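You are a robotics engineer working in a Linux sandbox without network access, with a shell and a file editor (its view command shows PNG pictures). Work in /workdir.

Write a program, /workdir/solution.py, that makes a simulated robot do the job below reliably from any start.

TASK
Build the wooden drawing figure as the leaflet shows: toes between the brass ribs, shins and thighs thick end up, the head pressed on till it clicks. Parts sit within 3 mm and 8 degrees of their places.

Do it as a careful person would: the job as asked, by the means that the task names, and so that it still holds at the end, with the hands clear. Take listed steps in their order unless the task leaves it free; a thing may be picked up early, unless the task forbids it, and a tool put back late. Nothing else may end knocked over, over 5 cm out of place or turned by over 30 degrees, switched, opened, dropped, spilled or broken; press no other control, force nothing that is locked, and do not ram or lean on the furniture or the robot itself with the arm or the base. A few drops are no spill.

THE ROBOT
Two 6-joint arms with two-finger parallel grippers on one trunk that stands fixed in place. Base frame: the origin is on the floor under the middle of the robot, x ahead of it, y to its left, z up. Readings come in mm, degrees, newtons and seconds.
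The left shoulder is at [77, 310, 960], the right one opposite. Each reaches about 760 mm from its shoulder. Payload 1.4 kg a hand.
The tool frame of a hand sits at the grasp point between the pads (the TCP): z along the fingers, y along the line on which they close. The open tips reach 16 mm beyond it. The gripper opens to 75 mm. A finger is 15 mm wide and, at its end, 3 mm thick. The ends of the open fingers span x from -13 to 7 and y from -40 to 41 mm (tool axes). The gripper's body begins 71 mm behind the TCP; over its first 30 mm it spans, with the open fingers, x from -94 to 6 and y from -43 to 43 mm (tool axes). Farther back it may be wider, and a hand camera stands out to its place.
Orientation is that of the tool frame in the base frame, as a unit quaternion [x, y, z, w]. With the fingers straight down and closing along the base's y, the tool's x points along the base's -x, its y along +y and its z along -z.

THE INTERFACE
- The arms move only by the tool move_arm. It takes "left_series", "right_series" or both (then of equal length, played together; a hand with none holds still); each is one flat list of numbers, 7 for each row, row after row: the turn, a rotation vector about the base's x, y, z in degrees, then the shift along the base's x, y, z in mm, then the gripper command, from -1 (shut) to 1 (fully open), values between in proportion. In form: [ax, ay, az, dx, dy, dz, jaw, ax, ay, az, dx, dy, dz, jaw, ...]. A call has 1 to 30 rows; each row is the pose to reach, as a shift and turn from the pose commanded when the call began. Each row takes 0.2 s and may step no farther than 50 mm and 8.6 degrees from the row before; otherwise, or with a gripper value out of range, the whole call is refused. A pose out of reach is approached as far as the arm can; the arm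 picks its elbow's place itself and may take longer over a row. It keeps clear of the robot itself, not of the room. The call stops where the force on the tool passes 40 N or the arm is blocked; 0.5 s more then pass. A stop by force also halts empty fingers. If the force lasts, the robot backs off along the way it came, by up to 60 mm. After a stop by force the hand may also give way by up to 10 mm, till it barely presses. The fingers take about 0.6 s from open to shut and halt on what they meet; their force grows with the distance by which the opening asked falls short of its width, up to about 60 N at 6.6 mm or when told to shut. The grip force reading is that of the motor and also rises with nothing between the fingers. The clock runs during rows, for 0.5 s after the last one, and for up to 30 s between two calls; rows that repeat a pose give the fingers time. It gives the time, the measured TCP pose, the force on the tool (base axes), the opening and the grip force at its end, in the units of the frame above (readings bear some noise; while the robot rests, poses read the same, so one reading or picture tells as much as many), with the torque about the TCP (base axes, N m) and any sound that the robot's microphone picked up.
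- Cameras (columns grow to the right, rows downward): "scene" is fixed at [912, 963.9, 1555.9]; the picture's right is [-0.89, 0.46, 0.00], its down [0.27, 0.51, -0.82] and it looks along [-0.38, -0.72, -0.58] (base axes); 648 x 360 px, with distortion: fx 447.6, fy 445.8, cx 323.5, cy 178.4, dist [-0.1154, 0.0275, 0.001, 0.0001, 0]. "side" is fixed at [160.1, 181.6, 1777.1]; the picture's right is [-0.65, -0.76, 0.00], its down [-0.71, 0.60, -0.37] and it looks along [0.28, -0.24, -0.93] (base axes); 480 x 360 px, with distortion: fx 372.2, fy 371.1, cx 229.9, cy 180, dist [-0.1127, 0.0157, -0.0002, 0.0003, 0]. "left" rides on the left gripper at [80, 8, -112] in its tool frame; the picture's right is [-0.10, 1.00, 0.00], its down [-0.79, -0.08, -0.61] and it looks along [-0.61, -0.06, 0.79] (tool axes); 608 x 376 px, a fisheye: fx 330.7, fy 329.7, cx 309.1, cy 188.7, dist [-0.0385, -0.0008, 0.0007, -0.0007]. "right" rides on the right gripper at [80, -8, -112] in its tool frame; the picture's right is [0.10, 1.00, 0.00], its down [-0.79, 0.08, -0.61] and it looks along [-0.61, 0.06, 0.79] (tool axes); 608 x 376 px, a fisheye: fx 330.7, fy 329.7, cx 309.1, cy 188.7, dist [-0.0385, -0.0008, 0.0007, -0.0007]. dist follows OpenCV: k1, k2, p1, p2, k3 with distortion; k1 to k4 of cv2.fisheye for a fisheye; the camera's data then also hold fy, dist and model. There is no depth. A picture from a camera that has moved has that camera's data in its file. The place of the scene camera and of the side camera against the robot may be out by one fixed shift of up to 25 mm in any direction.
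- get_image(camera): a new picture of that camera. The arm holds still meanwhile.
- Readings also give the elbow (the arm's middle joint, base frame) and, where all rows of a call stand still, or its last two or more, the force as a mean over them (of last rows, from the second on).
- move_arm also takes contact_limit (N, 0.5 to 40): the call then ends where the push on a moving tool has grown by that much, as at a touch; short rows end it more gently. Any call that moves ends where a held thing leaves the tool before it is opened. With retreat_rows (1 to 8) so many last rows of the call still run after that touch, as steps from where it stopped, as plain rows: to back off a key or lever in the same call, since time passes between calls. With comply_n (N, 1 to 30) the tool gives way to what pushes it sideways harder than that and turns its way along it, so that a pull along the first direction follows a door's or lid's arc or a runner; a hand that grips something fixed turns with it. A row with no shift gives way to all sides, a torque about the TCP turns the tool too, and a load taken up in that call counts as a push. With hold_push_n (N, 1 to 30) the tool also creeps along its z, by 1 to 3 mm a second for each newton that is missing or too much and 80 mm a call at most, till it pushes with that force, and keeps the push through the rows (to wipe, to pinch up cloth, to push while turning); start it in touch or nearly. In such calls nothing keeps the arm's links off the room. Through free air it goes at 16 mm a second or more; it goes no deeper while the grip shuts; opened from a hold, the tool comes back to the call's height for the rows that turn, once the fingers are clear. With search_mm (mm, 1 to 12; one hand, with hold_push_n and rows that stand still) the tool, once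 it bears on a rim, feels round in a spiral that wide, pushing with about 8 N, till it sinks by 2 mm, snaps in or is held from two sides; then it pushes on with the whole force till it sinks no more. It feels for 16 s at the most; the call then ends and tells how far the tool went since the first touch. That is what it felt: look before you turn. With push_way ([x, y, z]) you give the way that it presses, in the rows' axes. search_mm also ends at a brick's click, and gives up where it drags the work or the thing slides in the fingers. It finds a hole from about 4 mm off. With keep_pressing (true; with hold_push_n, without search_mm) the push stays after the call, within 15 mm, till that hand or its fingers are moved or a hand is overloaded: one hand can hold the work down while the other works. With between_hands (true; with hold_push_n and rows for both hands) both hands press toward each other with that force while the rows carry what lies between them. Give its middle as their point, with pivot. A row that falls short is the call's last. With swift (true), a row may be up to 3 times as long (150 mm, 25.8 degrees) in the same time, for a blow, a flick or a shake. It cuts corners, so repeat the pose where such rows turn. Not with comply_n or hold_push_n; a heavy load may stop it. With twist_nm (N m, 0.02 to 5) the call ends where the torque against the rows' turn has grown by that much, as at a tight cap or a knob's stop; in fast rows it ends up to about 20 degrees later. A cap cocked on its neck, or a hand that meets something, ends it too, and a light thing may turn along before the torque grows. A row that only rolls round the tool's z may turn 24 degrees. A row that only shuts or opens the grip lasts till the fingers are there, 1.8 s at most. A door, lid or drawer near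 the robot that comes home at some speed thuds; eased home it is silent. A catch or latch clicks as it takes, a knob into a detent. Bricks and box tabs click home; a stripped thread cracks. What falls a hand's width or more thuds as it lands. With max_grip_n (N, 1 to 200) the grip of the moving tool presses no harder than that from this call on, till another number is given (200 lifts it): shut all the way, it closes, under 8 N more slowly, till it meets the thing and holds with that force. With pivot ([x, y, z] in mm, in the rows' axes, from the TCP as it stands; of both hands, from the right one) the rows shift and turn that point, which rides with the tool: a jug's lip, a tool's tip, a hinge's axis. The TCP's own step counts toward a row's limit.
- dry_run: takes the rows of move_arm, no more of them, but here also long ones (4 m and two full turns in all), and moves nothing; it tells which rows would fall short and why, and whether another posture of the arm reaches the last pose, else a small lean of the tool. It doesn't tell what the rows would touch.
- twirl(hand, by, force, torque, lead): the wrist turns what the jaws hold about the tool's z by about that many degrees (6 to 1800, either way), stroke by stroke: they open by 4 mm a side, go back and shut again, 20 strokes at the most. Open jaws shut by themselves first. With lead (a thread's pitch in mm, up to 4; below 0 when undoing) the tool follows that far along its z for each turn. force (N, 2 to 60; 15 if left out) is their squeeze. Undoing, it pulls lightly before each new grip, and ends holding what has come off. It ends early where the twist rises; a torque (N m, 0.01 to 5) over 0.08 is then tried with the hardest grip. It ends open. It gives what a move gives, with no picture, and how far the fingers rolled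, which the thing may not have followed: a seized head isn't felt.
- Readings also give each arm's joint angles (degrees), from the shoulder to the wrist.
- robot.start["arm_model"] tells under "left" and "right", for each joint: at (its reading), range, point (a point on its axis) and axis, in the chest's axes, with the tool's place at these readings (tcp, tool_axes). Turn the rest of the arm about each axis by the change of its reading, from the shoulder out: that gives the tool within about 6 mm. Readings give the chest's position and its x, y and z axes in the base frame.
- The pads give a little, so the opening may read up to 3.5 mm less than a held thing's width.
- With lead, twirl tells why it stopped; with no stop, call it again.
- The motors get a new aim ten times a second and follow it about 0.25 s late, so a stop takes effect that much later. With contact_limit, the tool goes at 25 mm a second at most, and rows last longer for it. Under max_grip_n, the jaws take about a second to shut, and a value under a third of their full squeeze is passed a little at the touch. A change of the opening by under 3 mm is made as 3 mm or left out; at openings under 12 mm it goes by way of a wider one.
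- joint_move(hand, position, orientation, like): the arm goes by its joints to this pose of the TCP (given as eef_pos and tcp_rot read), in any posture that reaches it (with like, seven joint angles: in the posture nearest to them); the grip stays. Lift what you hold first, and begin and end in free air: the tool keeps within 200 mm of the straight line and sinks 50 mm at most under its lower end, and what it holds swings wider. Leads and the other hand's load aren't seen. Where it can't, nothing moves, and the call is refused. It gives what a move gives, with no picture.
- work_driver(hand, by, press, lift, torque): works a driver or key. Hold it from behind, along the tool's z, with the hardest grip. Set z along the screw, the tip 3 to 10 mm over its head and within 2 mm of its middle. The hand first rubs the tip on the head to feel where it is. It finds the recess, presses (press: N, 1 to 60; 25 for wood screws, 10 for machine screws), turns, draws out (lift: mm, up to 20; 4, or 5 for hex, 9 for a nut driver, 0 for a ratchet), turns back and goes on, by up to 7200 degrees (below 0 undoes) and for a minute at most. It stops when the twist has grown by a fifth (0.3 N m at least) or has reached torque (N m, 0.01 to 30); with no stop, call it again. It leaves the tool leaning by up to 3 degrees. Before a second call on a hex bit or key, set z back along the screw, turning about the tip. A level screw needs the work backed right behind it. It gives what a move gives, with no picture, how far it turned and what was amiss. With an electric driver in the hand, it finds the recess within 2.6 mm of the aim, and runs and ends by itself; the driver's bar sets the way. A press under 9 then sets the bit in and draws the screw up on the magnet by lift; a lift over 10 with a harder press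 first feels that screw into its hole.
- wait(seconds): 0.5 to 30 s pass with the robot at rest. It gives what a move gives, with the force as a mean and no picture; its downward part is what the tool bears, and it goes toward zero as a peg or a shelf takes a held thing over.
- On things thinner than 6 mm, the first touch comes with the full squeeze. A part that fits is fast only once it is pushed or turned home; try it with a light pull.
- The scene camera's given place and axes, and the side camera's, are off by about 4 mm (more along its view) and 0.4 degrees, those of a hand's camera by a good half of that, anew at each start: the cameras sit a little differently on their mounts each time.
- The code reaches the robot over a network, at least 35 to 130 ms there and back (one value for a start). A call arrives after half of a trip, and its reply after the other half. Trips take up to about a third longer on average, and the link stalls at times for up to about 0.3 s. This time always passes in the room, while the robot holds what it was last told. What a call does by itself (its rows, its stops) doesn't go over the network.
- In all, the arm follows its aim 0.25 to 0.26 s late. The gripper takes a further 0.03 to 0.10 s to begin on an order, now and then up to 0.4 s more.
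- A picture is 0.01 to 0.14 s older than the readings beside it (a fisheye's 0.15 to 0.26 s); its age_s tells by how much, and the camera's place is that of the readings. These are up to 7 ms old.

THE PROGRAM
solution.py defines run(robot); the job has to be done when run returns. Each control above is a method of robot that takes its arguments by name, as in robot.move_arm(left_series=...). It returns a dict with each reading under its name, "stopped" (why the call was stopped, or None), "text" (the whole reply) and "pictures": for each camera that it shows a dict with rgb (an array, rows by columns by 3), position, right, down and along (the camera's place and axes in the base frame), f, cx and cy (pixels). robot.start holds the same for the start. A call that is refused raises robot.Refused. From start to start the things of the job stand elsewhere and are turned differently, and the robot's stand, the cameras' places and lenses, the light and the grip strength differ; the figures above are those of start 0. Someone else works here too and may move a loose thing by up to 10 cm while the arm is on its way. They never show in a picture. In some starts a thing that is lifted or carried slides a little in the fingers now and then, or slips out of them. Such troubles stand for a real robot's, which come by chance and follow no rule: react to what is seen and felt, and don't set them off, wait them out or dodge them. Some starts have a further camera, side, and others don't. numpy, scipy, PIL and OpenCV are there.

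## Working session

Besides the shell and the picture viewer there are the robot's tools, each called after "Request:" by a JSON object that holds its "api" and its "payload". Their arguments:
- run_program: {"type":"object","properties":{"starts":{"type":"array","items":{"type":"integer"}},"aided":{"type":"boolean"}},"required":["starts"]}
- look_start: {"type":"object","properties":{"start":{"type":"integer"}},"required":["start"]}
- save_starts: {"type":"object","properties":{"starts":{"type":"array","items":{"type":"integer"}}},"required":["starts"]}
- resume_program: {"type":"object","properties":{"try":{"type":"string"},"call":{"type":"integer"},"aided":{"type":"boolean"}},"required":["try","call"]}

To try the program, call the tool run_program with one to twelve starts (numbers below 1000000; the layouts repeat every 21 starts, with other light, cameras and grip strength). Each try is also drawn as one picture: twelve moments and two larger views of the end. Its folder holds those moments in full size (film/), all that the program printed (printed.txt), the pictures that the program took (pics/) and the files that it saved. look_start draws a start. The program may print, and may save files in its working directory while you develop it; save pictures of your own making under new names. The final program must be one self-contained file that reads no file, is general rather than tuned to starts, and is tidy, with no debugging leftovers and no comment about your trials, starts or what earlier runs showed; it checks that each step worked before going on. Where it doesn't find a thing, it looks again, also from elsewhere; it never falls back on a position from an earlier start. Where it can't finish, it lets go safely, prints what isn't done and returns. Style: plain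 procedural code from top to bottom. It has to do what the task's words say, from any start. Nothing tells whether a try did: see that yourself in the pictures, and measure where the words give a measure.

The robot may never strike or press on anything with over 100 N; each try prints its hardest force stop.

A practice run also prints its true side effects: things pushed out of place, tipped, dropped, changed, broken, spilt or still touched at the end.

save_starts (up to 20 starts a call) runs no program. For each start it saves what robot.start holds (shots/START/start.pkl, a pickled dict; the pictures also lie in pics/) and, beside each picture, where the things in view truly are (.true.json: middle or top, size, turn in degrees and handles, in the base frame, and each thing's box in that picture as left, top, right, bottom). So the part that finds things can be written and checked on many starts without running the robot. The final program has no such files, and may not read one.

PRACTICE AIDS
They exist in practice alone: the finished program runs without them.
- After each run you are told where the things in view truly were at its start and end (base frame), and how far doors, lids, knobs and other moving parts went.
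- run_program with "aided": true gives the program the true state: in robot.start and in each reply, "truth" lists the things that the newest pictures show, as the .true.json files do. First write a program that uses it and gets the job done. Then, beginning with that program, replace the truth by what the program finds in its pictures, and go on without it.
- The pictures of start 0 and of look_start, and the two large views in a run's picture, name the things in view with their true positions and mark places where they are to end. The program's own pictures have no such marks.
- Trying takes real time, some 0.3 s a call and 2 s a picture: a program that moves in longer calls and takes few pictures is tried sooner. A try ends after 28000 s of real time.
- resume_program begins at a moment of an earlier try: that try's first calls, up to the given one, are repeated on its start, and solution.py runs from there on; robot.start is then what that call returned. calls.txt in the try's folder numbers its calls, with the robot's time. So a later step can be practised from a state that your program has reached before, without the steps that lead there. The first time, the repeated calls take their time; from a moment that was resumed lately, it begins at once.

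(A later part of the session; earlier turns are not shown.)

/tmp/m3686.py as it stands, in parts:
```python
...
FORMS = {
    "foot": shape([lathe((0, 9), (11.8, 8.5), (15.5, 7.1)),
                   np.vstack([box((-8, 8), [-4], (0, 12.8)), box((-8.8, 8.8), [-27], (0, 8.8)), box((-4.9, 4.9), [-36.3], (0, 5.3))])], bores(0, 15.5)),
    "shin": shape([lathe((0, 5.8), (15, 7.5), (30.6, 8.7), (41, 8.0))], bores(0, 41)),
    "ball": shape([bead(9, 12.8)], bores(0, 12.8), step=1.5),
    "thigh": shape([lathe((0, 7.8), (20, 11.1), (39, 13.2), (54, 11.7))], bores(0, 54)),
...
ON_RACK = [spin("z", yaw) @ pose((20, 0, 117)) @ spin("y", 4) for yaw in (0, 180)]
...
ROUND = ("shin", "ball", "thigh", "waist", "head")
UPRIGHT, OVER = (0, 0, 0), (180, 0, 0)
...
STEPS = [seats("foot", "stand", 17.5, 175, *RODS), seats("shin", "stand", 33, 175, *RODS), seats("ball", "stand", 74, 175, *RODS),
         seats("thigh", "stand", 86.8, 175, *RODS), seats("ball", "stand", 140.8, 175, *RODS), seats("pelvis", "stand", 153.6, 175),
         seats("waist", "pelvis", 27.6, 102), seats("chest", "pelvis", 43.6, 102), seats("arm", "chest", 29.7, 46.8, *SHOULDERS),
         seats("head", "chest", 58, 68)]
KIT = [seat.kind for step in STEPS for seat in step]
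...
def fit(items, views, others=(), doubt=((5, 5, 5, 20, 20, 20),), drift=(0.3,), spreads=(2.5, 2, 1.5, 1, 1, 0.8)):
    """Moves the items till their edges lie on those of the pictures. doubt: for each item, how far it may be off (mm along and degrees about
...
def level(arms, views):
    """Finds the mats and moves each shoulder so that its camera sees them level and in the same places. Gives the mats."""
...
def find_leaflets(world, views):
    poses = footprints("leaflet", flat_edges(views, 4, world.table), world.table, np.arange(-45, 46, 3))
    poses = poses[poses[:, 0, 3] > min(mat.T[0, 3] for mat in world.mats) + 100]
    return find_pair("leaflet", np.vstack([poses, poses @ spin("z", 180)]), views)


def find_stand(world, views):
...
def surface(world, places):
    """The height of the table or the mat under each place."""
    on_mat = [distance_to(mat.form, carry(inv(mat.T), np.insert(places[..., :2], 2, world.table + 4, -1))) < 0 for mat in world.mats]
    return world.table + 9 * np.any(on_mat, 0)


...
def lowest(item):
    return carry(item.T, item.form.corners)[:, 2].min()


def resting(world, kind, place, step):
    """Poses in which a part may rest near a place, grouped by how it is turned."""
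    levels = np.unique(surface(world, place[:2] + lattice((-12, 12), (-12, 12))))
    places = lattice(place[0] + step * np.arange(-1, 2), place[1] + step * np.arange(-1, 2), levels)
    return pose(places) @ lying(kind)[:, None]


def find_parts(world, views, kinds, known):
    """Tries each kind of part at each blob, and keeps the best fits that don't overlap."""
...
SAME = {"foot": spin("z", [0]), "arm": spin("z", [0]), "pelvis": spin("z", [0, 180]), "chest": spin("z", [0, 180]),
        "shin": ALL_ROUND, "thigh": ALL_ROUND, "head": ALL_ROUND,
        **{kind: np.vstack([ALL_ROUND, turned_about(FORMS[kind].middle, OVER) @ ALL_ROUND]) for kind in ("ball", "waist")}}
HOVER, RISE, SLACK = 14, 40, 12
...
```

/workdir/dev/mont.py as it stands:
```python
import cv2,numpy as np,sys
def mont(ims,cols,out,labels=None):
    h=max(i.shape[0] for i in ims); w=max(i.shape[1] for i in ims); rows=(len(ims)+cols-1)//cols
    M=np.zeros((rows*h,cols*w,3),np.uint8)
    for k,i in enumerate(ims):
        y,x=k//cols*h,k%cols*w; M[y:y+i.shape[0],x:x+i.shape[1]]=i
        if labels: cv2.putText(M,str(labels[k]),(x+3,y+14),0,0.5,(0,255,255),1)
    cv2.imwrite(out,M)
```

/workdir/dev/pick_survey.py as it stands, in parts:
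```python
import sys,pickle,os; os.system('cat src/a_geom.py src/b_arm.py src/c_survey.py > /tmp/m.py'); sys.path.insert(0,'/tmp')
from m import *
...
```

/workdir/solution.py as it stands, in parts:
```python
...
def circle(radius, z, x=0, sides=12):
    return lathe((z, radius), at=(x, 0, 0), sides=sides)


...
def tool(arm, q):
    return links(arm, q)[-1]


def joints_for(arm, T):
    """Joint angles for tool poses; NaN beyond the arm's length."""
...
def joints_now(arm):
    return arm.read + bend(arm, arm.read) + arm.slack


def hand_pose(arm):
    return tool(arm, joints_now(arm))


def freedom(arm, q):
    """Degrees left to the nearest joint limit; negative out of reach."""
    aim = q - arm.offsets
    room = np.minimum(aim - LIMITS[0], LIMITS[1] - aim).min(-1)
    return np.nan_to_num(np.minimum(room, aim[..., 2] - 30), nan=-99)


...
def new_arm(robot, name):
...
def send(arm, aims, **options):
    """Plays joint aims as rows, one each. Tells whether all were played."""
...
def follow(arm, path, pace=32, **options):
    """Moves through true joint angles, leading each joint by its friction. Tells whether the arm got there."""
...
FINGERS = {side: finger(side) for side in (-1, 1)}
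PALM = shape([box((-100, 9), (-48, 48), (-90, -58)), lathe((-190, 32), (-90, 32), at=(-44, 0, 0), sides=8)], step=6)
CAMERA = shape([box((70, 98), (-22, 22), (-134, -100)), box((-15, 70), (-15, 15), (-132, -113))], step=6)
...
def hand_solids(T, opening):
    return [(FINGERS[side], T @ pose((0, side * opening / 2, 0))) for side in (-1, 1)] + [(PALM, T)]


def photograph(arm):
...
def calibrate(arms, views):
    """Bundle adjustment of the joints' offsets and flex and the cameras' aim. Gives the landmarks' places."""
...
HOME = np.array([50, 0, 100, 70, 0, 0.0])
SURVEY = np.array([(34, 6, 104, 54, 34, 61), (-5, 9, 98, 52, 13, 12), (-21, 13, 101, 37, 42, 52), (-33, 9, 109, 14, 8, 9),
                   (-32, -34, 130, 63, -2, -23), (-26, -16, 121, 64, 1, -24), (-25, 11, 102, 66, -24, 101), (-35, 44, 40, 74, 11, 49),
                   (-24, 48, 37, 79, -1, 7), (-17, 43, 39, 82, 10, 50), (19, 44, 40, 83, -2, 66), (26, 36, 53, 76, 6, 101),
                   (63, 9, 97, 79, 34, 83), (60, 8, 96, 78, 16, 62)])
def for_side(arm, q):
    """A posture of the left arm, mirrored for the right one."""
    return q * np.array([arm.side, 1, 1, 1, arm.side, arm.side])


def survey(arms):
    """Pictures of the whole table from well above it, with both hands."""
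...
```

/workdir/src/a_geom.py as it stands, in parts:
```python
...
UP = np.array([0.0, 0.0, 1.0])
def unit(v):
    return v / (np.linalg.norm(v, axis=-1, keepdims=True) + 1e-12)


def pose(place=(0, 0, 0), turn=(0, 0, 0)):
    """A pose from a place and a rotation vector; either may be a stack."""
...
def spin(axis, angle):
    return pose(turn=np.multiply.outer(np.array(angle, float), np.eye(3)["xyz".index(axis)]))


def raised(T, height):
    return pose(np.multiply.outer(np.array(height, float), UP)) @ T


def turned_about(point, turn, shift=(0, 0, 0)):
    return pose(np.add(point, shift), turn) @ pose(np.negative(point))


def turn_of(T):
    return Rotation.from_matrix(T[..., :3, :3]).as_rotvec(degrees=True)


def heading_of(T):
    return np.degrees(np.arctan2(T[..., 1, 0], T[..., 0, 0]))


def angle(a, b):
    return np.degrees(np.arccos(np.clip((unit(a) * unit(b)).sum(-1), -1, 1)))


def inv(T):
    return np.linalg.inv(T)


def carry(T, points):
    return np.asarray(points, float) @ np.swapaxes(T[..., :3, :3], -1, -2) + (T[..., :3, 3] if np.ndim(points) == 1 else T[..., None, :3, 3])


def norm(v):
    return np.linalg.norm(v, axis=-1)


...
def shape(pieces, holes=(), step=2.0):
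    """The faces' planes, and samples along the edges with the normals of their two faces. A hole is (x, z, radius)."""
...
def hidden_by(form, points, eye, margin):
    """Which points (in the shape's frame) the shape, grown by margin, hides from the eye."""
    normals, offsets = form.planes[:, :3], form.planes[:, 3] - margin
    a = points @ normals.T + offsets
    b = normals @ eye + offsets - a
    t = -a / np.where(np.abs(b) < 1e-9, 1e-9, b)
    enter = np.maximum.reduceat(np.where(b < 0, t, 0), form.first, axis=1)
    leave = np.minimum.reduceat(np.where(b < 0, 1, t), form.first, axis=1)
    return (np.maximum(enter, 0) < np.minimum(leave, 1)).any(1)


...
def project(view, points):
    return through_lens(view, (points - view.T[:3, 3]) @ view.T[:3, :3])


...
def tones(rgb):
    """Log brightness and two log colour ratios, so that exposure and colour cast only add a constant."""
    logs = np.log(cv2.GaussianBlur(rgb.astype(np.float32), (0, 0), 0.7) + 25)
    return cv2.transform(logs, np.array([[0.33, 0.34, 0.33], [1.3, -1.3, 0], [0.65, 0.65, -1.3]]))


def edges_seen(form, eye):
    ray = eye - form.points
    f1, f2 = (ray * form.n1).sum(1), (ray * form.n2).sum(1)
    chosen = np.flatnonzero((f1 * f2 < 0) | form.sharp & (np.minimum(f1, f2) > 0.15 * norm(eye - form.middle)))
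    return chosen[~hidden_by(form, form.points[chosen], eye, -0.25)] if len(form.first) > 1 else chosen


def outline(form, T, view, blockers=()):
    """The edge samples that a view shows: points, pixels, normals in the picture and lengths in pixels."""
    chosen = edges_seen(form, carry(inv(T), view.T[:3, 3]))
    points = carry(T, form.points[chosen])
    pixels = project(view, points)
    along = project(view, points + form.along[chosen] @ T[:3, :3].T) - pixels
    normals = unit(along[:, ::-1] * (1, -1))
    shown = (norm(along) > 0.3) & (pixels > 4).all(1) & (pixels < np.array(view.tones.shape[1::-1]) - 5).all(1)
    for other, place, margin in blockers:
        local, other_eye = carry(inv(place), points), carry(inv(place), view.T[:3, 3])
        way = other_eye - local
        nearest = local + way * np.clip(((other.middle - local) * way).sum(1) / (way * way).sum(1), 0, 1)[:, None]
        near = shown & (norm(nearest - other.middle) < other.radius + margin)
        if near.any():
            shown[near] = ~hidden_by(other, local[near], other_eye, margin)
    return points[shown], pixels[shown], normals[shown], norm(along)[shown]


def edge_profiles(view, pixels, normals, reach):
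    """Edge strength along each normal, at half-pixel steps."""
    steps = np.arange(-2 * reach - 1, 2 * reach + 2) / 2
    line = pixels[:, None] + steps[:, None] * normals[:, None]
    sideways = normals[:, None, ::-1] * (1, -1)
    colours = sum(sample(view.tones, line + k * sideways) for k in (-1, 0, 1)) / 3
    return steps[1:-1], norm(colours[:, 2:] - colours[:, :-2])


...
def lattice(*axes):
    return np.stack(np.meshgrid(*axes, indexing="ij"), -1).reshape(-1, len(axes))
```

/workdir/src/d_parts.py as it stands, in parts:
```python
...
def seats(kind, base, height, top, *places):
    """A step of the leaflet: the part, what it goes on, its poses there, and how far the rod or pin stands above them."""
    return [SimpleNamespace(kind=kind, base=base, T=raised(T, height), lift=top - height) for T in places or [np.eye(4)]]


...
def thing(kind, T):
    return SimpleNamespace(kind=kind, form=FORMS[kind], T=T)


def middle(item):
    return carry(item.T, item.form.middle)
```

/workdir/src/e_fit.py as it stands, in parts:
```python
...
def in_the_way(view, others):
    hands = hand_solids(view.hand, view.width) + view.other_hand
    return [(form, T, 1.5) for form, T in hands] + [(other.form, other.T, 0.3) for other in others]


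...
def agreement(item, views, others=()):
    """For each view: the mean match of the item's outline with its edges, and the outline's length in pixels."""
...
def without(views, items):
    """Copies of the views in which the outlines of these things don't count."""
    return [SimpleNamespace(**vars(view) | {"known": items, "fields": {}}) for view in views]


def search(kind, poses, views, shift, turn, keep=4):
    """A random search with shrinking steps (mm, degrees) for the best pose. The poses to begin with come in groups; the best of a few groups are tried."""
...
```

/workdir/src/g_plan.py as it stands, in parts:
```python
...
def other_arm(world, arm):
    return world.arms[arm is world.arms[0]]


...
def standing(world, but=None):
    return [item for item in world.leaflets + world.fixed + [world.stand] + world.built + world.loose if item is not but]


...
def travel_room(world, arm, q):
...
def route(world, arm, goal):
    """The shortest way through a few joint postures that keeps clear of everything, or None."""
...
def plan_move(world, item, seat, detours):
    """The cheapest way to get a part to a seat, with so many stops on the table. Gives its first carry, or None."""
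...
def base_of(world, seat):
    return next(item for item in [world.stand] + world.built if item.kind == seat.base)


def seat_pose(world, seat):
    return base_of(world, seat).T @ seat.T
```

```bash
cd /workdir; python3 - <<'E'
p='src/a_geom.py'; s=open(p).read()
s=s.replace('''    """Which points (in the shape's frame) the shape, grown by margin, hides from the eye."""
    normals, offsets = form.planes[:, :3], form.planes[:, 3] - margin
    a = points @ normals.T + offsets
    b = normals @ eye + offsets - a
''','''    """Which points (in the shape's frame) the shape, grown by margin, hides from the eye."""
    normals, offsets = form.planes[:, :3], form.planes[:, 3] - margin
    a = points @ normals.T + offsets
    b = eye @ normals.T + offsets - a
''')
a=s.index('def outline'); b=s.index('def edge_profiles')
s=s[:a]+'''def in_sight(points, eyes, blockers):
    """Which points are seen from their eyes. A blocker is a shape, its pose and a margin."""
    eyes, shown = np.broadcast_to(eyes, points.shape), np.ones(len(points), bool)
    middles, way = np.array([carry(T, form.middle) for form, T, _ in blockers]).reshape(-1, 1, 3), eyes - points
    misses = norm(points + way * np.clip(((middles - points) * way).sum(-1) / (way * way).sum(1), 0, 1)[..., None] - middles)
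    for (form, T, margin), miss in zip(blockers, misses):
        near = shown & (miss < form.radius + margin)
        if near.any():
            shown[near] = ~hidden_by(form, carry(inv(T), points[near]), carry(inv(T), eyes[near]), margin)
    return shown


def outline(form, T, view, blockers=()):
    """The edge samples that a view shows: points, pixels, normals in the picture and lengths in pixels."""
    chosen = edges_seen(form, carry(inv(T), view.T[:3, 3]))
    points = carry(T, form.points[chosen])
    pixels = project(view, points)
    along = project(view, points + form.along[chosen] @ T[:3, :3].T) - pixels
    shown = (norm(along) > 0.3) & (pixels > 4).all(1) & (pixels < np.array(view.tones.shape[1::-1]) - 5).all(1)
    shown[shown] = in_sight(points[shown], view.T[:3, 3], blockers)
    return points[shown], pixels[shown], unit(along[shown, ::-1] * (1, -1)), norm(along)[shown]


'''+s[b:]
open(p,'w').write(s)
E
cat > src/h_look.py <<'E'


# ---------------------------------------------------------------- moving and looking closely

class Mishap(Exception):
    pass


def require(condition, trouble):
    if not condition:
        raise Mishap(trouble)


def go(world, arm, goal):
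    way = route(world, arm, goal)
    require(way is not None, f"the {arm.name} arm finds no free way")
    require(follow(arm, way), f"the {arm.name} arm was stopped")


def park(world, arm):
    if np.abs(joints_now(arm) - for_side(arm, HOME)).max() > 5:
        go(world, arm, for_side(arm, HOME))


def glide(arm, *poses, pace=5, **options):
    """Moves the hand in straight lines. Gives the way from the last pose to where the hand has got."""
    path = [hand_pose(arm)]
    for T in poses:
        start, shares = path[-1], np.linspace(0, 1, int(1.1 * norm(T[:3, 3] - path[-1][:3, 3]) / pace) + 2)[1:, None]
        path += list(turned_about(start[:3, 3], shares * turn_of(T @ inv(start)), shares * (T - start)[:3, 3]) @ start)
    q = joints_for(arm, np.array(path[1:]))
    require((freedom(arm, q) > -10).all(), f"the {arm.name} arm can't reach")
    follow(arm, q, pace, **options)
    return (hand_pose(arm) - poses[-1])[:3, 3]


def set_jaws(arm, opening, **options):
    arm.opening = min(opening, 75.0)
    send(arm, np.tile(arm.aim, (7, 1)), **options)


def stances():
    """Hand poses whose camera has the origin in view, beyond the fingertips."""
    heading, pitch, roll, far = lattice(np.arange(0, 360, 15), np.arange(-15, 75, 12), (-25, 0, 25), (175, 215, 270, 350)).T
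    return spin("z", heading) @ spin("y", 180 - pitch) @ spin("z", roll) @ pose((-80, 0, 112) - np.outer(far, (-0.375, 0, 0.927)))


STANCES = np.random.default_rng(0).permutation(stances())


def insight(world, arm, eyes, item, spots):
    """For each eye: how much it would tell of the place of some spots on an item, as a 3 x 3 matrix."""
    blockers = [(other.form, other.T, 0.5) for other in standing(world, item)] + [(form, T, 2) for form, T in holding_hand(other_arm(world, arm))]
    share = in_sight(np.tile(spots, (len(eyes), 1)), np.repeat(eyes, len(spots), 0), blockers).reshape(len(eyes), -1).mean(1)
    way = eyes - spots.mean(0)
    return (np.eye(3) - unit(way)[:, :, None] * unit(way)[:, None]) * (share ** 2 * (200 / norm(way)) ** 2)[:, None, None]


def holding_hand(arm):
    return hand_solids(hand_pose(arm), arm.width) + [(CAMERA, hand_pose(arm))] if arm.held else []


def look(world, arm, item, views, also=np.zeros((0, 3))):
    """Takes the picture that adds most to what the views show of an item, and of some further spots."""
    spots = np.vstack([carry(item.T, item.form.cloud[::len(item.form.cloud) // 30 + 1]), also])
    q = joints_for(arm, pose(spots.mean(0)) @ STANCES)
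    q = q[freedom(arm, q) > 5][:250]
    q = q[travel_room(world, arm, q) > 12]
    require(len(q), f"the {arm.name} camera can't get a view of the {item.kind}")
    matrices = insight(world, arm, np.vstack([(tool(arm, q) @ arm.mount)[:, :3, 3], *[view.T[:3, 3] for view in views]]), item, spots)
    gains = np.log(np.linalg.det(matrices[:len(q)] + matrices[len(q):].sum(0) + 0.03 * np.eye(3))) - 0.001 * norm(q - joints_now(arm))
    way = next((way for goal in q[np.argsort(-gains)[:6]] if (way := route(world, arm, goal)) is not None), None)
    require(way is not None and follow(arm, way), f"the {arm.name} camera can't get to the {item.kind}")
    view = photograph(arm)
    view.other_hand = holding_hand(other_arm(world, arm))
    return view


def nearest_arm(world, item):
    return min(world.arms, key=lambda arm: norm(middle(item) - arm.base[:3, 3]))


def confirmed(world, item, views):
    """How well the views bear out an item's outline, from 0 to 1."""
    match, length = agreement(item, views, standing(world, item)).T
    return match @ length / (length.sum() + 10)


def examine(world, item):
    """Settles a loose part's pose from two close views."""
    arm, views = nearest_arm(world, item), []
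    park(world, other_arm(world, arm))
    for _ in range(2):
        views.append(look(world, arm, item, views))
    poses = item.T[None] if item.kind == "arm" else np.vstack([resting(world, item.kind, middle(item), 3), [[item.T] * 9]])
    item.T = search(item.kind, poses, without(views, world.mats + standing(world, item)), 1.5, 6, keep=8)
    item.views = fit([item], views, standing(world), doubt=(3, 3, 3, 10, 10, 10), drift=0.7)
    require(confirmed(world, item, item.views) > 0.35, f"the {item.kind} isn't where it was")
    if item.kind in ("ball", "waist") and item.T[2, 2] < 0:
        item.T = item.T @ turned_about(item.form.middle, OVER)
    if angle(item.T[:3, 2], UP) < (15 if item.kind in ROUND else 2.5):
        item.T = turned_about(middle(item), unit(np.cross(item.T[:3, 2], UP)) * angle(item.T[:3, 2], UP)) @ item.T
E
cat > src/i_work.py <<'E'


# ---------------------------------------------------------------- taking, setting down and threading

SQUEEZE = 25


def take(world, plan):
    arm, item, hand = plan.arm, plan.item, plan.start
    park(world, other_arm(world, arm))
    set_jaws(arm, plan.grip.width + SLACK)
    go(world, arm, joints_for(arm, raised(hand, RISE)))
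    before, view = middle(item), photograph(arm)
    view = fit([item], [view] + item.views, standing(world), doubt=(2, 2, 1, 0.1, 0.1, 2), drift=(0.01, 1.5, 1.5), spreads=(4, 3, 2, 1.5, 1, 1))[0]
    require(confirmed(world, item, [view]) > 0.3, f"the {item.kind} has moved")
    hand = pose(middle(item) - before) @ hand
    miss = glide(arm, raised(hand, RISE - 15), hand)
    if norm(miss) > 3:
        glide(arm, raised(hand, RISE))
        raise Mishap(f"the hand met something beside the {item.kind}")
    set_jaws(arm, 0, max_grip_n=SQUEEZE)
    if not -5 < arm.width - plan.grip.width < 2:
        let_go(arm, plan.grip.width, RISE)
        raise Mishap(f"the grip on the {item.kind} failed")
    arm.held, item.in_hand = item, inv(hand_pose(arm)) @ item.T
    world.loose, world.vacated = [other for other in world.loose if other is not item], world.vacated + [middle(item)]
    glide(arm, raised(hand_pose(arm), RISE), pace=8)


def let_go(arm, width, rise):
    set_jaws(arm, width + SLACK)
    arm.held = None
    glide(arm, raised(hand_pose(arm), rise), pace=10)


def still_held(arm, plan):
    require(arm.width > plan.grip.width - 6, f"the {plan.item.kind} has slipped out")


def nearest_fit(item, T):
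    """Of the poses that are as good as T for a part, the one that it has to turn least for."""
    turns = turn_of(T @ SAME[item.kind] @ inv(item.T))
    k = norm(turns).argmin()
    return turned_about(T[:3, 3], -turns[k] * UP * (item.kind in ROUND)) @ T @ SAME[item.kind][k]


def sight_in(world, arm, seat):
    """Measures the held part and what it goes on with both cameras. Gives the hand's pose for the part in its seat."""
    item, base, helper = arm.held, base_of(world, seat), other_arm(world, arm)
    views = [photograph(arm)]
    item.T = views[0].hand @ item.in_hand
    tip = carry(seat_pose(world, seat), np.array([(x, y, seat.lift - z) for x, y in ((-3, 0), (3, 0), (0, -3), (0, 3)) for z in (-1, 5, 10)]))
    for _ in range(2):
        views.append(look(world, helper, item, views, tip))
    park(world, helper)
    drift = (0.01, 1.5, 1.5)
    views = fit([base], views, standing(world) + [item], doubt=(3, 3, 2, 0.3, 0.3, 2), drift=drift, spreads=(6, 4, 3, 2, 1.5, 1))
    item.T = search(item.kind, item.T[None], without(views, standing(world)), 1, 3)
    views = fit([item, base], views, standing(world), doubt=[(2, 2, 2, 6, 6, 6), (2, 2, 1, 0.3, 0.3, 1)], drift=drift)
    require(confirmed(world, base, views) > 0.3, f"the {base.kind} isn't where it was")
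    require(confirmed(world, item, views) > 0.3, f"the {item.kind} isn't seen in the hand")
    item.in_hand = inv(views[0].hand) @ item.T
    return nearest_fit(item, seat_pose(world, seat)) @ inv(item.in_hand)


def thread(world, plan):
    arm, item, seat = plan.arm, plan.item, plan.seat
    hand = plan.end
    go(world, arm, joints_for(arm, raised(hand, seat.lift + HOVER)))
    for attempt in range(4):
        still_held(arm, plan)
        hand = sight_in(world, arm, seat)
        hover = raised(hand, seat.lift + HOVER)
        if norm((hover - hand_pose(arm))[:2, 3]) > 6 or norm(turn_of(hover @ inv(hand_pose(arm)))) > 8:
            glide(arm, raised(hover, 8), hover)
            continue
        miss = glide(arm, raised(hand, seat.lift + 8), raised(hand, seat.lift + 2), pace=4)
        miss = glide(arm, raised(hand, seat.lift - 8), pace=3)
        if miss[2] < 2.5:
            break
        glide(arm, hover)
    else:
        raise Mishap(f"the {item.kind} doesn't go on")
    for height in np.arange(plan.stop + 0.5, seat.lift - 10, 30)[::-1]:
        if glide(arm, raised(hand, height))[2] > 3:
            break
    let_go(arm, plan.grip.width, (hover - hand_pose(arm))[2, 3])
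    item.T = hand @ item.in_hand
    world.built.append(item)


def set_down(world, plan):
    arm, item = plan.arm, plan.item
    go(world, arm, joints_for(arm, raised(plan.end, RISE)))
    still_held(arm, plan)
    glide(arm, plan.end)
    item.T = hand_pose(arm) @ item.in_hand
    let_go(arm, plan.grip.width, RISE)
    world.loose.append(item)


def check_seat(world, item, seat):
    arm, views, base = nearest_arm(world, item), [], base_of(world, seat)
    park(world, other_arm(world, arm))
    set_jaws(arm, 75)
    for _ in range(2):
        views.append(look(world, arm, item, views))
    views = fit([base], views, standing(world), doubt=(3, 3, 2, 0.3, 0.3, 2), drift=0.7, spreads=(5, 3, 2, 1.5, 1))
    item.T = nearest_fit(item, seat_pose(world, seat))
    item.T = search(item.kind, item.T[None], without(views, standing(world, item)), 1, 4)
    views = fit([item], views, standing(world), doubt=(2, 2, 2, 5, 5, 8), drift=0.3)
    goal = nearest_fit(item, seat_pose(world, seat))
    return confirmed(world, item, views), (item.T - goal)[:3, 3], turn_of(item.T @ inv(goal))


def advance(world, open_seats):
    """Brings one part to one of these seats, or at least nearer to it. Gives the seat that is filled."""
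    items = [item for item in world.loose if item.kind == open_seats[0].kind]
    for detours in range(3):
        for item in items:
            if not getattr(item, "views", None):
                examine(world, item)
            plans = [plan for seat in open_seats if (plan := plan_move(world, item, seat, detours))]
            if plans:
                plan = min(plans, key=lambda plan: plan.cost)
                take(world, plan)
                item.views = None
                if not plan.seat:
                    return set_down(world, plan)
                thread(world, plan)
                check_seat(world, item, plan.seat)
                return plan.seat
    raise Mishap(f"no grip gets a {open_seats[0].kind} to its place")


def first_look(robot):
    arms = [new_arm(robot, name) for name in ("left", "right")]
    views = survey(arms)
    calibrate(arms, views)
    world = SimpleNamespace(arms=arms, mats=level(arms, views), built=[], vacated=[])
    world.table = world.mats[0].T[2, 3]
    world.leaflets = find_leaflets(world, views)
    world.stand = find_stand(world, views[len(SURVEY):])
    kinds = [kind for kind in KIT if kind != "arm"] + ["rack"]
    found = find_parts(world, views, kinds, world.leaflets + [world.stand])
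    world.loose = [item for kind in sorted(set(kinds)) for item in [item for item in found if item.kind == kind][:kinds.count(kind)]]
    rack = next(item for item in world.loose if item.kind == "rack")
    world.fixed = [thing("holder", rack.T)]
    world.loose = [item for item in world.loose if item is not rack] + [thing("arm", rack.T @ T) for T in ON_RACK]
    return world


def run(robot):
    world = first_look(robot)
    for step in STEPS:
        open_seats = list(step)
        for attempt in range(8):
            if open_seats:
                filled = advance(world, open_seats)
                open_seats = [seat for seat in open_seats if seat is not filled]
    for arm in world.arms:
        park(world, arm)
E
cat > dev/tap.py <<'E'


import pickle as _pickle, time as _time, traceback as _tb, os as _os
np.set_printoptions(precision=1, suppress=True, linewidth=200)
class _Tap:
    def __init__(s, r):
        s.r = r; s.start = r.start; s.Refused = r.Refused; s.log = [('start', {}, s.slim(r.start))]
    def slim(s, r):
        return {**r, 'pictures': {c: {k: v for k, v in p.items() if k != 'rgb'} for c, p in r.get('pictures', {}).items()}}
    def __getattr__(s, name):
        def call(**k):
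            try: r = getattr(s.r, name)(**k)
            except s.Refused as e:
                s.log.append((name, k, str(e))); raise
            s.log.append((name, k, s.slim(r)))
            if name != 'get_image':
                odd = [l for l in r['text'].split('\n') if any(w in l.lower() for w in ('sound', 'heard', 'click', 'thud', 'short by', 'stopped'))]
                if r['stopped'] or odd: _say('   !!', r['stopped'], ' / '.join(odd)[:200])
            return r
        return call
_OUT = open('trace.txt', 'w'); _CPU = {}
def _say(*a): print('%4d' % len(TAP.log), *a, file=_OUT, flush=True)
def _crop(v, items, X, half, size=200):
    z = unit(X - v.T[:3, 3]); x = unit(np.cross(z, UP)); y = np.cross(z, x); g = np.linspace(-half, half, size)
    im = cv2.remap(np.ascontiguousarray(v.rgb[..., ::-1]), project(v, X + g[None, :, None] * x + g[:, None, None] * y).astype(np.float32), None, cv2.INTER_CUBIC)
    for it in items:
        D = outline(it.form, it.T, v, in_the_way(v, [o for o in standing(WORLD) + items if o is not it]))[0] - v.T[:3, 3]; D = D / (D @ z)[:, None] * norm(X - v.T[:3, 3])
        for a, b in zip(D @ x, D @ y):
            if abs(a) < half and abs(b) < half: cv2.circle(im, (int(round((a / half + 1) / 2 * (size - 1) * 4)), int(round((b / half + 1) / 2 * (size - 1) * 4))), 2, (255, 0, 255), -1, cv2.LINE_AA, 2)
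    return im
def _wrap(name, after=None, before=None):
    f = globals()[name]
    def g(*a, **k):
        if before: before(*a, **k)
        t = _time.process_time()
        try: r = f(*a, **k)
        finally: _CPU[name] = _CPU.get(name, 0) + _time.process_time() - t
        if after: after(r, *a, **k)
        return r
    globals()[name] = g
def _pitch(T): return np.degrees(np.arccos(np.clip(-T[2, 2], -1, 1))) * (1 if T[2, 0] < 0 else -1)
def _conf(r, world, item, views):
    import sys
    global WORLD; WORLD = world
    who = sys._getframe(2).f_code.co_name
    _say(f'  {who} {item.kind} conf {r:.2f}', item.T[:3, 3], 'tilt %.1f hd %.1f low %.1f' % (angle(item.T[:3, 2], UP), heading_of(item.T), lowest(item) - surface(world, middle(item))), np.round(agreement(item, views, standing(world, item))[:, 0] * 100).astype(int))
    held = [a.held for a in world.arms if a.held]
    if not (held and item is not held[0]):
        its = [item] + ([b for b in [world.stand] + world.built if b.kind in ('stand', 'pelvis', 'chest') and b is not item] if who in ('sight_in', 'check_seat') else [])
        X = middle(item) - (8 * UP if held else 0)
        cv2.imwrite('v%04d_%s_%s.jpg' % (len(TAP.log), who, item.kind), np.hstack([_crop(v, its, X, max(item.form.radius * 1.1, 14) + (14 if held else 4)) for v in views]), [1, 92])
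def _slim(world):
    import copy
    memo = {id(a.robot): None for a in world.arms}
    for f in list(FORMS.values()) + list(FINGERS.values()) + [PALM, CAMERA]: memo[id(f)] = None
    for a in world.arms: memo[id(getattr(a, 'view', 0))] = None
    for it in world.loose + world.built + [a.held for a in world.arms if a.held]: memo[id(getattr(it, 'views', 0))] = None
    return copy.deepcopy(world, memo)
def _adv(world, seats, *a):
    _say('== advance', seats[0].kind, len(seats)); _pickle.dump(_slim(world), open('w%04d.pkl' % (len(TAP.log) - 1), 'wb'))
_wrap('confirmed', _conf)
_wrap('advance', before=_adv)
_wrap('take', before=lambda w, p: _say(f' take {p.item.kind} {p.arm.name} pitch {_pitch(p.start):.0f}>{_pitch(p.end):.0f} w {p.grip.width} stop {p.stop:.0f} cost {p.cost:.1f}', 'seat' if p.seat else 'REST', p.end[:3, 3]),
      after=lambda r, w, p: _say('  width %.1f' % p.arm.width))
_wrap('glide', lambda r, arm, *P, **k: _say('   glide to z %.1f miss' % P[-1][2, 3], r))
def _si(world, arm, seat): world._old = arm.held.in_hand
_wrap('sight_in', before=_si, after=lambda r, w, arm, seat: _say('  in hand', carry(arm.held.in_hand, arm.held.form.middle) - carry(w._old, arm.held.form.middle), turn_of(arm.held.in_hand @ inv(w._old)), 'fix', (raised(r, seat.lift + HOVER) - hand_pose(arm))[:3, 3], turn_of(r @ inv(hand_pose(arm)))))
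_wrap('check_seat', lambda r, *a: _say('  SEAT', a[1].kind, r))
for _n in ('route', 'look', 'fit', 'search', 'plan_move', 'first_look', 'photograph'): _wrap(_n)
_run = run
def run(robot):
    global TAP
    TAP = _Tap(robot); t = _time.time()
    try: _run(TAP)
    except Exception: _say(_tb.format_exc()); print(_tb.format_exc()[-300:])
    _pickle.dump(TAP.log, open('log.pkl', 'wb')); _say('real %.0f cpu %.0f' % (_time.time() - t, _time.process_time()), {k: round(v) for k, v in _CPU.items()})
E
cat > dev/mk.sh <<'E'
cd /workdir; cat src/*.py dev/tap.py $1 > solution.py; python3 -m py_compile solution.py
E
sh dev/mk.sh
```

```text
(no output)
```

Request:
{"api": "run_program", "payload": {"starts": [12]}}

```text
start 12: the program ran to its end; ended at 790 s after 336 calls; force stops 0; side effects: none; picture: runs/014_start12/film.png
truly, at the start (base frame, mm): figure stand middle [470.0, -29.0, 817.0], turned 85.0 degrees; wooden foot middle [529.0, 416.0, 738.0], turned -174.0 degrees; wooden foot middle [510.0, 217.0, 747.0], turned -2.0 degrees; wooden shin middle [460.0, 185.0, 759.0], turned -90.0 degrees; wooden shin middle [530.0, 305.0, 759.0], turned -90.0 degrees; small joint ball middle [407.0, 178.0, 739.0], turned -180.0 degrees; small joint ball middle [371.0, 22.0, 736.0], turned -56.0 degrees; wooden thigh middle [596.0, 169.0, 766.0], turned 44.0 degrees; wooden thigh middle [460.0, 245.0, 766.0], turned -90.0 degrees; small joint ball middle [388.0, 358.0, 736.0], turned 166.0 degrees; small joint ball middle [594.0, 50.0, 736.0], turned -125.0 degrees; wooden pelvis middle [372.0, -260.0, 739.0], turned -111.0 degrees; large waist ball middle [579.0, -198.0, 747.0], turned 50.0 degrees; wooden chest middle [483.0, -495.0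, 759.0], turned 172.0 degrees; wooden arm middle [622.0, -331.0, 811.0], turned -90.0 degrees; wooden arm middle [622.0, -276.0, 811.0], turned 90.0 degrees
truly, at the end (base frame, mm): figure stand middle [405.0, -59.0, 817.0], turned 83.0 degrees; wooden foot middle [421.0, -43.0, 756.0], turned 84.0 degrees; wooden foot middle [417.0, -78.0, 756.0], turned 85.0 degrees; wooden shin middle [407.0, -41.0, 784.0], turned 173.0 degrees; wooden shin middle [403.0, -78.0, 784.0], turned -39.0 degrees; small joint ball middle [407.0, 178.0, 739.0], turned -180.0 degrees; small joint ball middle [371.0, 22.0, 736.0], turned -56.0 degrees; wooden thigh middle [596.0, 169.0, 766.0], turned 44.0 degrees; wooden thigh middle [460.0, 245.0, 766.0], turned -90.0 degrees; small joint ball middle [407.0, -42.0, 811.0], turned 128.0 degrees; small joint ball middle [594.0, 50.0, 736.0], turned -125.0 degrees; wooden pelvis middle [372.0, -260.0, 739.0], turned -111.0 degrees; large waist ball middle [579.0, -198.0, 747.0], turned 50.0 degrees; wooden chest middle [483.0, -495.0, 759.0], turned 172.0 degrees; wooden arm middle [622.0, -331.0, 811.0], turned -90.0 degrees; wooden arm middle [622.0, -276.0, 811.0], turned 90.0 degrees
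nce
    take(world, plan)
    ~~~~^^^^^^^^^^^^^
  File "solution.py", line 1428, in g
    try: r = f(*a, **k)
             ~^^^^^^^^^
  File "solution.py", line 1250, in take
    raise Mishap(f"the hand met something beside the {item.kind}")
<run_path>.Mishap: the hand met something beside the ball
```

```bash
cd /workdir; cat runs/014_start12/trace.txt | cut -c1-200; ls runs/014_start12 | head -50
```

```text
  89 == advance foot 2
  95   examine foot conf 0.62 [527.3 404.2 719.1] tilt 0.4 hd -173.6 low 1.1 [65 62]
  95  take foot left pitch 42>42 w 18 stop 100 cost 3.7 seat [399.7 -41.  754. ]
 100   take foot conf 0.49 [527.2 403.9 718.8] tilt 0.0 hd -173.5 low 1.0 [51]
 101    glide to z 736.4 miss [-0.7 -0.6 -1. ]
 103    glide to z 775.2 miss [-0.9  0.4 -3.5]
 103   width 16.5
 113   sight_in stand conf 0.57 [396.5 -56.9 717.1] tilt 0.3 hd 83.1 low -1.0 [45 64 70]
 113   sight_in foot conf 0.61 [396.8 -40.  908.7] tilt 1.2 hd 83.2 low 190.3 [57 64 70]
 113   in hand [ 2.7  0.4 -3.9] [-0.7  0.7  0.2] fix [ 1.6  1.1 -2.6] [-0.6 -0.6 -0.2]
 114    glide to z 909.3 miss [-0.   0.1 -1.7]
 115    glide to z 899.3 miss [-0.2 -0.1  0. ]
 116    glide to z 880.0 miss [-0.3  0.1  1.9]
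 117    glide to z 850.0 miss [-0.1  0.3 -1.4]
 118    !! None heard: thud
 119    glide to z 921.3 miss [-0.  -0.1 -1.2]
 128   check_seat foot conf 0.59 [401.3 -41.2 738.1] tilt 0.3 hd 83.7 low 20.2 [65 52]
 128   SEAT foot (np.float64(0.5919508608418009), array([ 0.7, -0.9,  2.3]), array([ 0.9,  1.2, -0.4]))
 128 == advance foot 1
 136   examine foot conf 0.69 [505.9 232.9 728.5] tilt 0.3 hd -2.5 low 1.6 [72 67]
 136  take foot left pitch 48>49 w 18 stop 96 cost 3.3 seat [393.2 -75.5 750.6]
 140   take foot conf 0.64 [505.9 233.6 728.7] tilt 0.0 hd -2.3 low 1.9 [66]
 141    glide to z 742.9 miss [ 0.9 -0.8  1.8]
 143    glide to z 783.7 miss [ 0.5 -0.2 -0.5]
 143   width 16.5
 153   sight_in stand conf 0.61 [399.6 -59.5 718.1] tilt 0.9 hd 82.8 low -0.7 [56 68 64]
 153   sight_in foot conf 0.58 [394.6 -74.3 905.8] tilt 4.0 hd 86.0 low 187.3 [57 66 59]
 153   in hand [0.3 0.2 0.4] [-4.4  0.6  2.2] fix [ 2.8 -1.4  1.6] [-4.9  0.3 -3.2]
 154    glide to z 910.7 miss [ 0.3 -2.5 -0.8]
 155    glide to z 900.7 miss [ 2.6 -3.2  8.6]
 156    glide to z 922.7 miss [-0.1  0.3 -1.7]
 165   sight_in stand conf 0.61 [397.6 -57.1 719.4] tilt 0.3 hd 82.8 low 1.3 [58 62 65]
 165   sight_in foot conf 0.61 [395.3 -76.9 906.2] tilt 7.5 hd 83.8 low 186.9 [63 64 64]
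 165   in hand [ 0.9  0.6 -1.5] [ 3.6  0.3 -5.7] fix [-0.3  0.2  2.3] [ 7.  -1.6 -0.9]
 166    glide to z 911.3 miss [-0.9  1.2 -2. ]
 167    glide to z 901.3 miss [-0.3  0.7 -1.6]
 168    glide to z 878.0 miss [-0.3  0.6 -1.2]
 169    glide to z 848.0 miss [ 0.1  0.8 -1.9]
 170    !! None heard: thud
 171    glide to z 923.1 miss [ 0.6  0.7 -1.1]
 181   check_seat foot conf 0.53 [399.1 -76.6 738.7] tilt 4.6 hd 81.1 low 20.2 [61 44]
 181   SEAT foot (np.float64(0.5293090697863219), array([ 2. , -0.8,  1.1]), array([-3.4, -2.5,  1.5]))
 181 == advance shin 2
 188   examine shin conf 0.73 [455.7 186.3 728.6] tilt 0.1 hd -2.8 low 1.8 [76 73]
 188  take shin left pitch 60>60 w 17.4 stop 0 cost 0.3 seat [401.3 -35.5 784.9]
 192   take shin conf 0.68 [456.5 186.6 728.1] tilt 0.0 hd -2.8 low 1.3 [71]
 193    glide to z 759.9 miss [-1.   1.3  0.7]
 195    glide to z 801.6 miss [-0.   0.8  1. ]
 195   width 16.5
 205   sight_in stand conf 0.56 [401.2 -57.3 718.8] tilt 0.4 hd 82.5 low 0.5 [55 54 62]
 205   sight_in shin conf 0.62 [405.  -38.7 909.5] tilt 1.9 hd -96.9 low 191.5 [64 55 70]
 205   in hand [-0.   0.4 -0.5] [-3.1  1.  -0.4] fix [-1.2 -0.1 -1.7] [-1.2  1.   0. ]
 206    glide to z 929.0 miss [-0.   0.6 -0.8]
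 207    glide to z 919.0 miss [-0.2 -0.4  2.7]
 208    glide to z 941.0 miss [ 0.   0.1 -1.8]
 217   sight_in stand conf 0.57 [400.8 -57.3 719.3] tilt 0.0 hd 82.9 low 1.5 [58 55 58]
 217   sight_in shin conf 0.58 [402.1 -40.5 906.4] tilt 3.5 hd -97.1 low 188.2 [59 54 66]
 217   in hand [-0.6  0.   0.6] [ 2.  -0.1 -2.9] fix [-1.   0.5  2. ] [ 1.  -3.3 -0. ]
 218    glide to z 929.3 miss [ 0.  -0.3 -2. ]
 219    glide to z 919.3 miss [-0.5 -0.   0.9]
 220    glide to z 905.8 miss [-0.6  0.1 -0.8]
 221    glide to z 875.8 miss [-0.  -0.2  1.3]
 222    glide to z 845.8 miss [ 0.1 -0.  -0.6]
 223    glide to z 815.8 miss [-0.1 -0.  -0. ]
 224    glide to z 785.8 miss [ 0.2 -0.4  1.4]
 226    glide to z 941.7 miss [-0.5 -0.4  0.4]
 235   check_seat shin conf 0.64 [405.7 -41.6 753.1] tilt 3.3 hd -92.6 low 34.9 [65 67]
 235   SEAT shin (np.float64(0.6444984305494095), array([ 3.3, -0.6,  0.9]), array([ 0.8, -3.3,  0. ]))
 235 == advance shin 1
 243   examine shin conf 0.70 [526.2 306.4 728.2] tilt 0.3 hd 2.6 low 1.3 [76 67]
 243  take shin left pitch 60>60 w 17.4 stop 0 cost 0.5 seat [393.6 -77.  784.5]
 248   take shin conf 0.75 [527.1 306.4 727.1] tilt 0.0 hd 2.5 low 0.3 [78]
 249    glide to z 758.9 miss [-0.1  0.1 -1.5]
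 251    glide to z 798.0 miss [ 0.6  0.4 -2. ]
 251   width 16.8
 261   sight_in stand conf 0.56 [400.2 -60.  717.6] tilt 0.9 hd 83.5 low -1.2 [52 59 59]
 261   sight_in shin conf 0.65 [395.2 -77.  912.8] tilt 2.9 hd 55.2 low 194.7 [75 56 57]
 261   in hand [-0.4  0.6 -1.3] [-1.1  2.1 -0.6] fix [ 1.5 -0.8 -6. ] [ 0.7 -2.5 -0.1]
 262    glide to z 924.7 miss [ 0.4  1.1 -1.6]
 263    glide to z 914.7 miss [-0.2  1.2  0.1]
 264    glide to z 901.2 miss [-0.2  1.   0.3]
 265    glide to z 871.2 miss [ 0.4  0.9 -0.5]
 266    glide to z 841.2 miss [0.4 1.  1.1]
 267    glide to z 811.2 miss [ 0.   1.  -0.8]
 268    glide to z 781.2 miss [0.4 0.7 1.3]
 270    glide to z 937.2 miss [-0.2 -0.5 -2.8]
 279   check_seat shin conf 0.59 [398.5 -77.5 753.4] tilt 0.7 hd 56.6 low 35.6 [55 67]
 279   SEAT shin (np.float64(0.5948410813631001), array([-0.3, -1. ,  0.8]), array([-0.4,  0.6,  0. ]))
 279 == advance ball 2
 286   examine ball conf 0.65 [384.3 360.2 719.8] tilt 3.2 hd -13.1 low 1.7 [67 66]
 286  take ball left pitch -30>-30 w 18 stop 0 cost 1.4 seat [404.6 -36.  808.7]
 290   take ball conf 0.68 [383.6 358.7 720.3] tilt 0.0 hd -13.1 low 2.5 [71]
 291    glide to z 735.4 miss [1.1 0.  1.9]
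 293    glide to z 776.9 miss [ 0.2  0.7 -1.2]
 293   width 16.8
 303   sight_in stand conf 0.61 [401.6 -58.3 719.7] tilt 0.2 hd 82.9 low 1.6 [61 70 52]
 303   sight_in ball conf 0.58 [402.7 -39.6 907.1] tilt 2.4 hd -55.3 low 189.0 [62 59 46]
 303   in hand [-0.8 -2.2 -0.6] [-3.2 -0.8  2. ] fix [ 0.4 -0.6  1.6] [-1.6 -1.7 -0. ]
 304    glide to z 913.1 miss [ 0.3 -0.2 -4.5]
 305    glide to z 903.1 miss [0.1 0.3 1.2]
 306    glide to z 900.6 miss [-0.8  0.6 -3.4]
 307    glide to z 870.6 miss [-0.6 -0.   1.1]
 308    glide to z 840.6 miss [-0.6  0.2  2.8]
 309    glide to z 810.6 miss [-0.7 -0.2  1.5]
 311    glide to z 921.9 miss [ 0.6  1.  -1.2]
 321   check_seat ball conf 0.47 [403.  -42.7 794.8] tilt 1.2 hd -58.5 low 76.9 [56 42]
 321   SEAT ball (np.float64(0.4709905947990103), array([-0.3, -1.2,  0.9]), array([ 0.9, -1.1, -0. ]))
 321 == advance ball 1
 328   examine ball conf 0.56 [590.5  51.4 718.2] tilt 1.4 hd 2.5 low 0.3 [61 53]
 328  take ball right pitch 48>48 w 18 stop 0 cost 2.2 seat [395.9 -85.  809.8]
 335   take ball conf 0.59 [589.7  51.5 718.4] tilt 0.0 hd 2.4 low 0.6 [62]
 336    glide to z 734.1 miss [3.6 2.  3.3]
 337    glide to z 774.1 miss [ -4.8  -2.4 -12.6]
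 337 Traceback (most recent call last):
  File "solution.py", line 1466, in run
    try: _run(TAP)
         ~~~~^^^^^
  File "solution.py", line 1389, in run
    filled = advance(world, open_seats)
  File "solution.py", line 1428, in g
    try: r = f(*a, **k)
             ~^^^^^^^^^
  File "solution.py", line 1356, in advance
    take(world, plan)
    ~~~~^^^^^^^^^^^^^
  File "solution.py", line 1428, in g
    try: r = f(*a, **k)
             ~^^^^^^^^^
  File "solution.py", line 1250, in take
    raise Mishap(f"the hand met something beside the {item.kind}")
<run_path>.Mishap: the hand met something beside the ball

 337 real 362 cpu 67 {'photograph': 3, 'search': 12, 'fit': 2, 'first_look': 25, 'route': 23, 'look': 26, 'confirmed': 0, 'plan_move': 7, 'glide': 0, 'take': 1, 'sight_in': 10, 'check_seat': 17, 'adva
calls.txt
film
film.png
log.pkl
pics
printed.txt
solution.py
trace.txt
v0095_examine_foot.jpg
v0100_take_foot.jpg
v0113_sight_in_foot.jpg
v0128_check_seat_foot.jpg
v0136_examine_foot.jpg
v0140_take_foot.jpg
v0153_sight_in_foot.jpg
v0165_sight_in_foot.jpg
v0181_check_seat_foot.jpg
v0188_examine_shin.jpg
v0192_take_shin.jpg
v0205_sight_in_shin.jpg
v0217_sight_in_shin.jpg
v0235_check_seat_shin.jpg
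v0243_examine_shin.jpg
v0248_take_shin.jpg
v0261_sight_in_shin.jpg
v0279_check_seat_shin.jpg
v0286_examine_ball.jpg
v0290_take_ball.jpg
v0303_sight_in_ball.jpg
v0321_check_seat_ball.jpg
v0328_examine_ball.jpg
v0335_take_ball.jpg
w0088.pkl
w0127.pkl
w0180.pkl
w0234.pkl
w0278.pkl
w0320.pkl
```

```bash
cd /workdir; cat > dev/vs.py <<'E'
import sys,glob,cv2,os
sys.path.insert(0,'/workdir/dev')
from mont import mont
d=glob.glob('/workdir/runs/'+sys.argv[1])[0]; fs=sorted(f for p in sys.argv[2:] for f in glob.glob(d+'/v'+p+'*.jpg'))
mont([cv2.imread(f) for f in fs],2 if len(fs)>1 else 1,'/tmp/v.png',[os.path.basename(f)[1:-4] for f in fs])
E
python3 dev/vs.py 014_start12 '*sight' '*check'; sed -n 330,340p runs/014_start12/calls.txt | cut -c1-250
```

```text
330 774.2 s move_arm
331 780.9 s move_arm
332 782.3 s move_arm
333 783.3 s wait
334 783.4 s get_image
335 786.9 s move_arm
336 789.9 s move_arm
```

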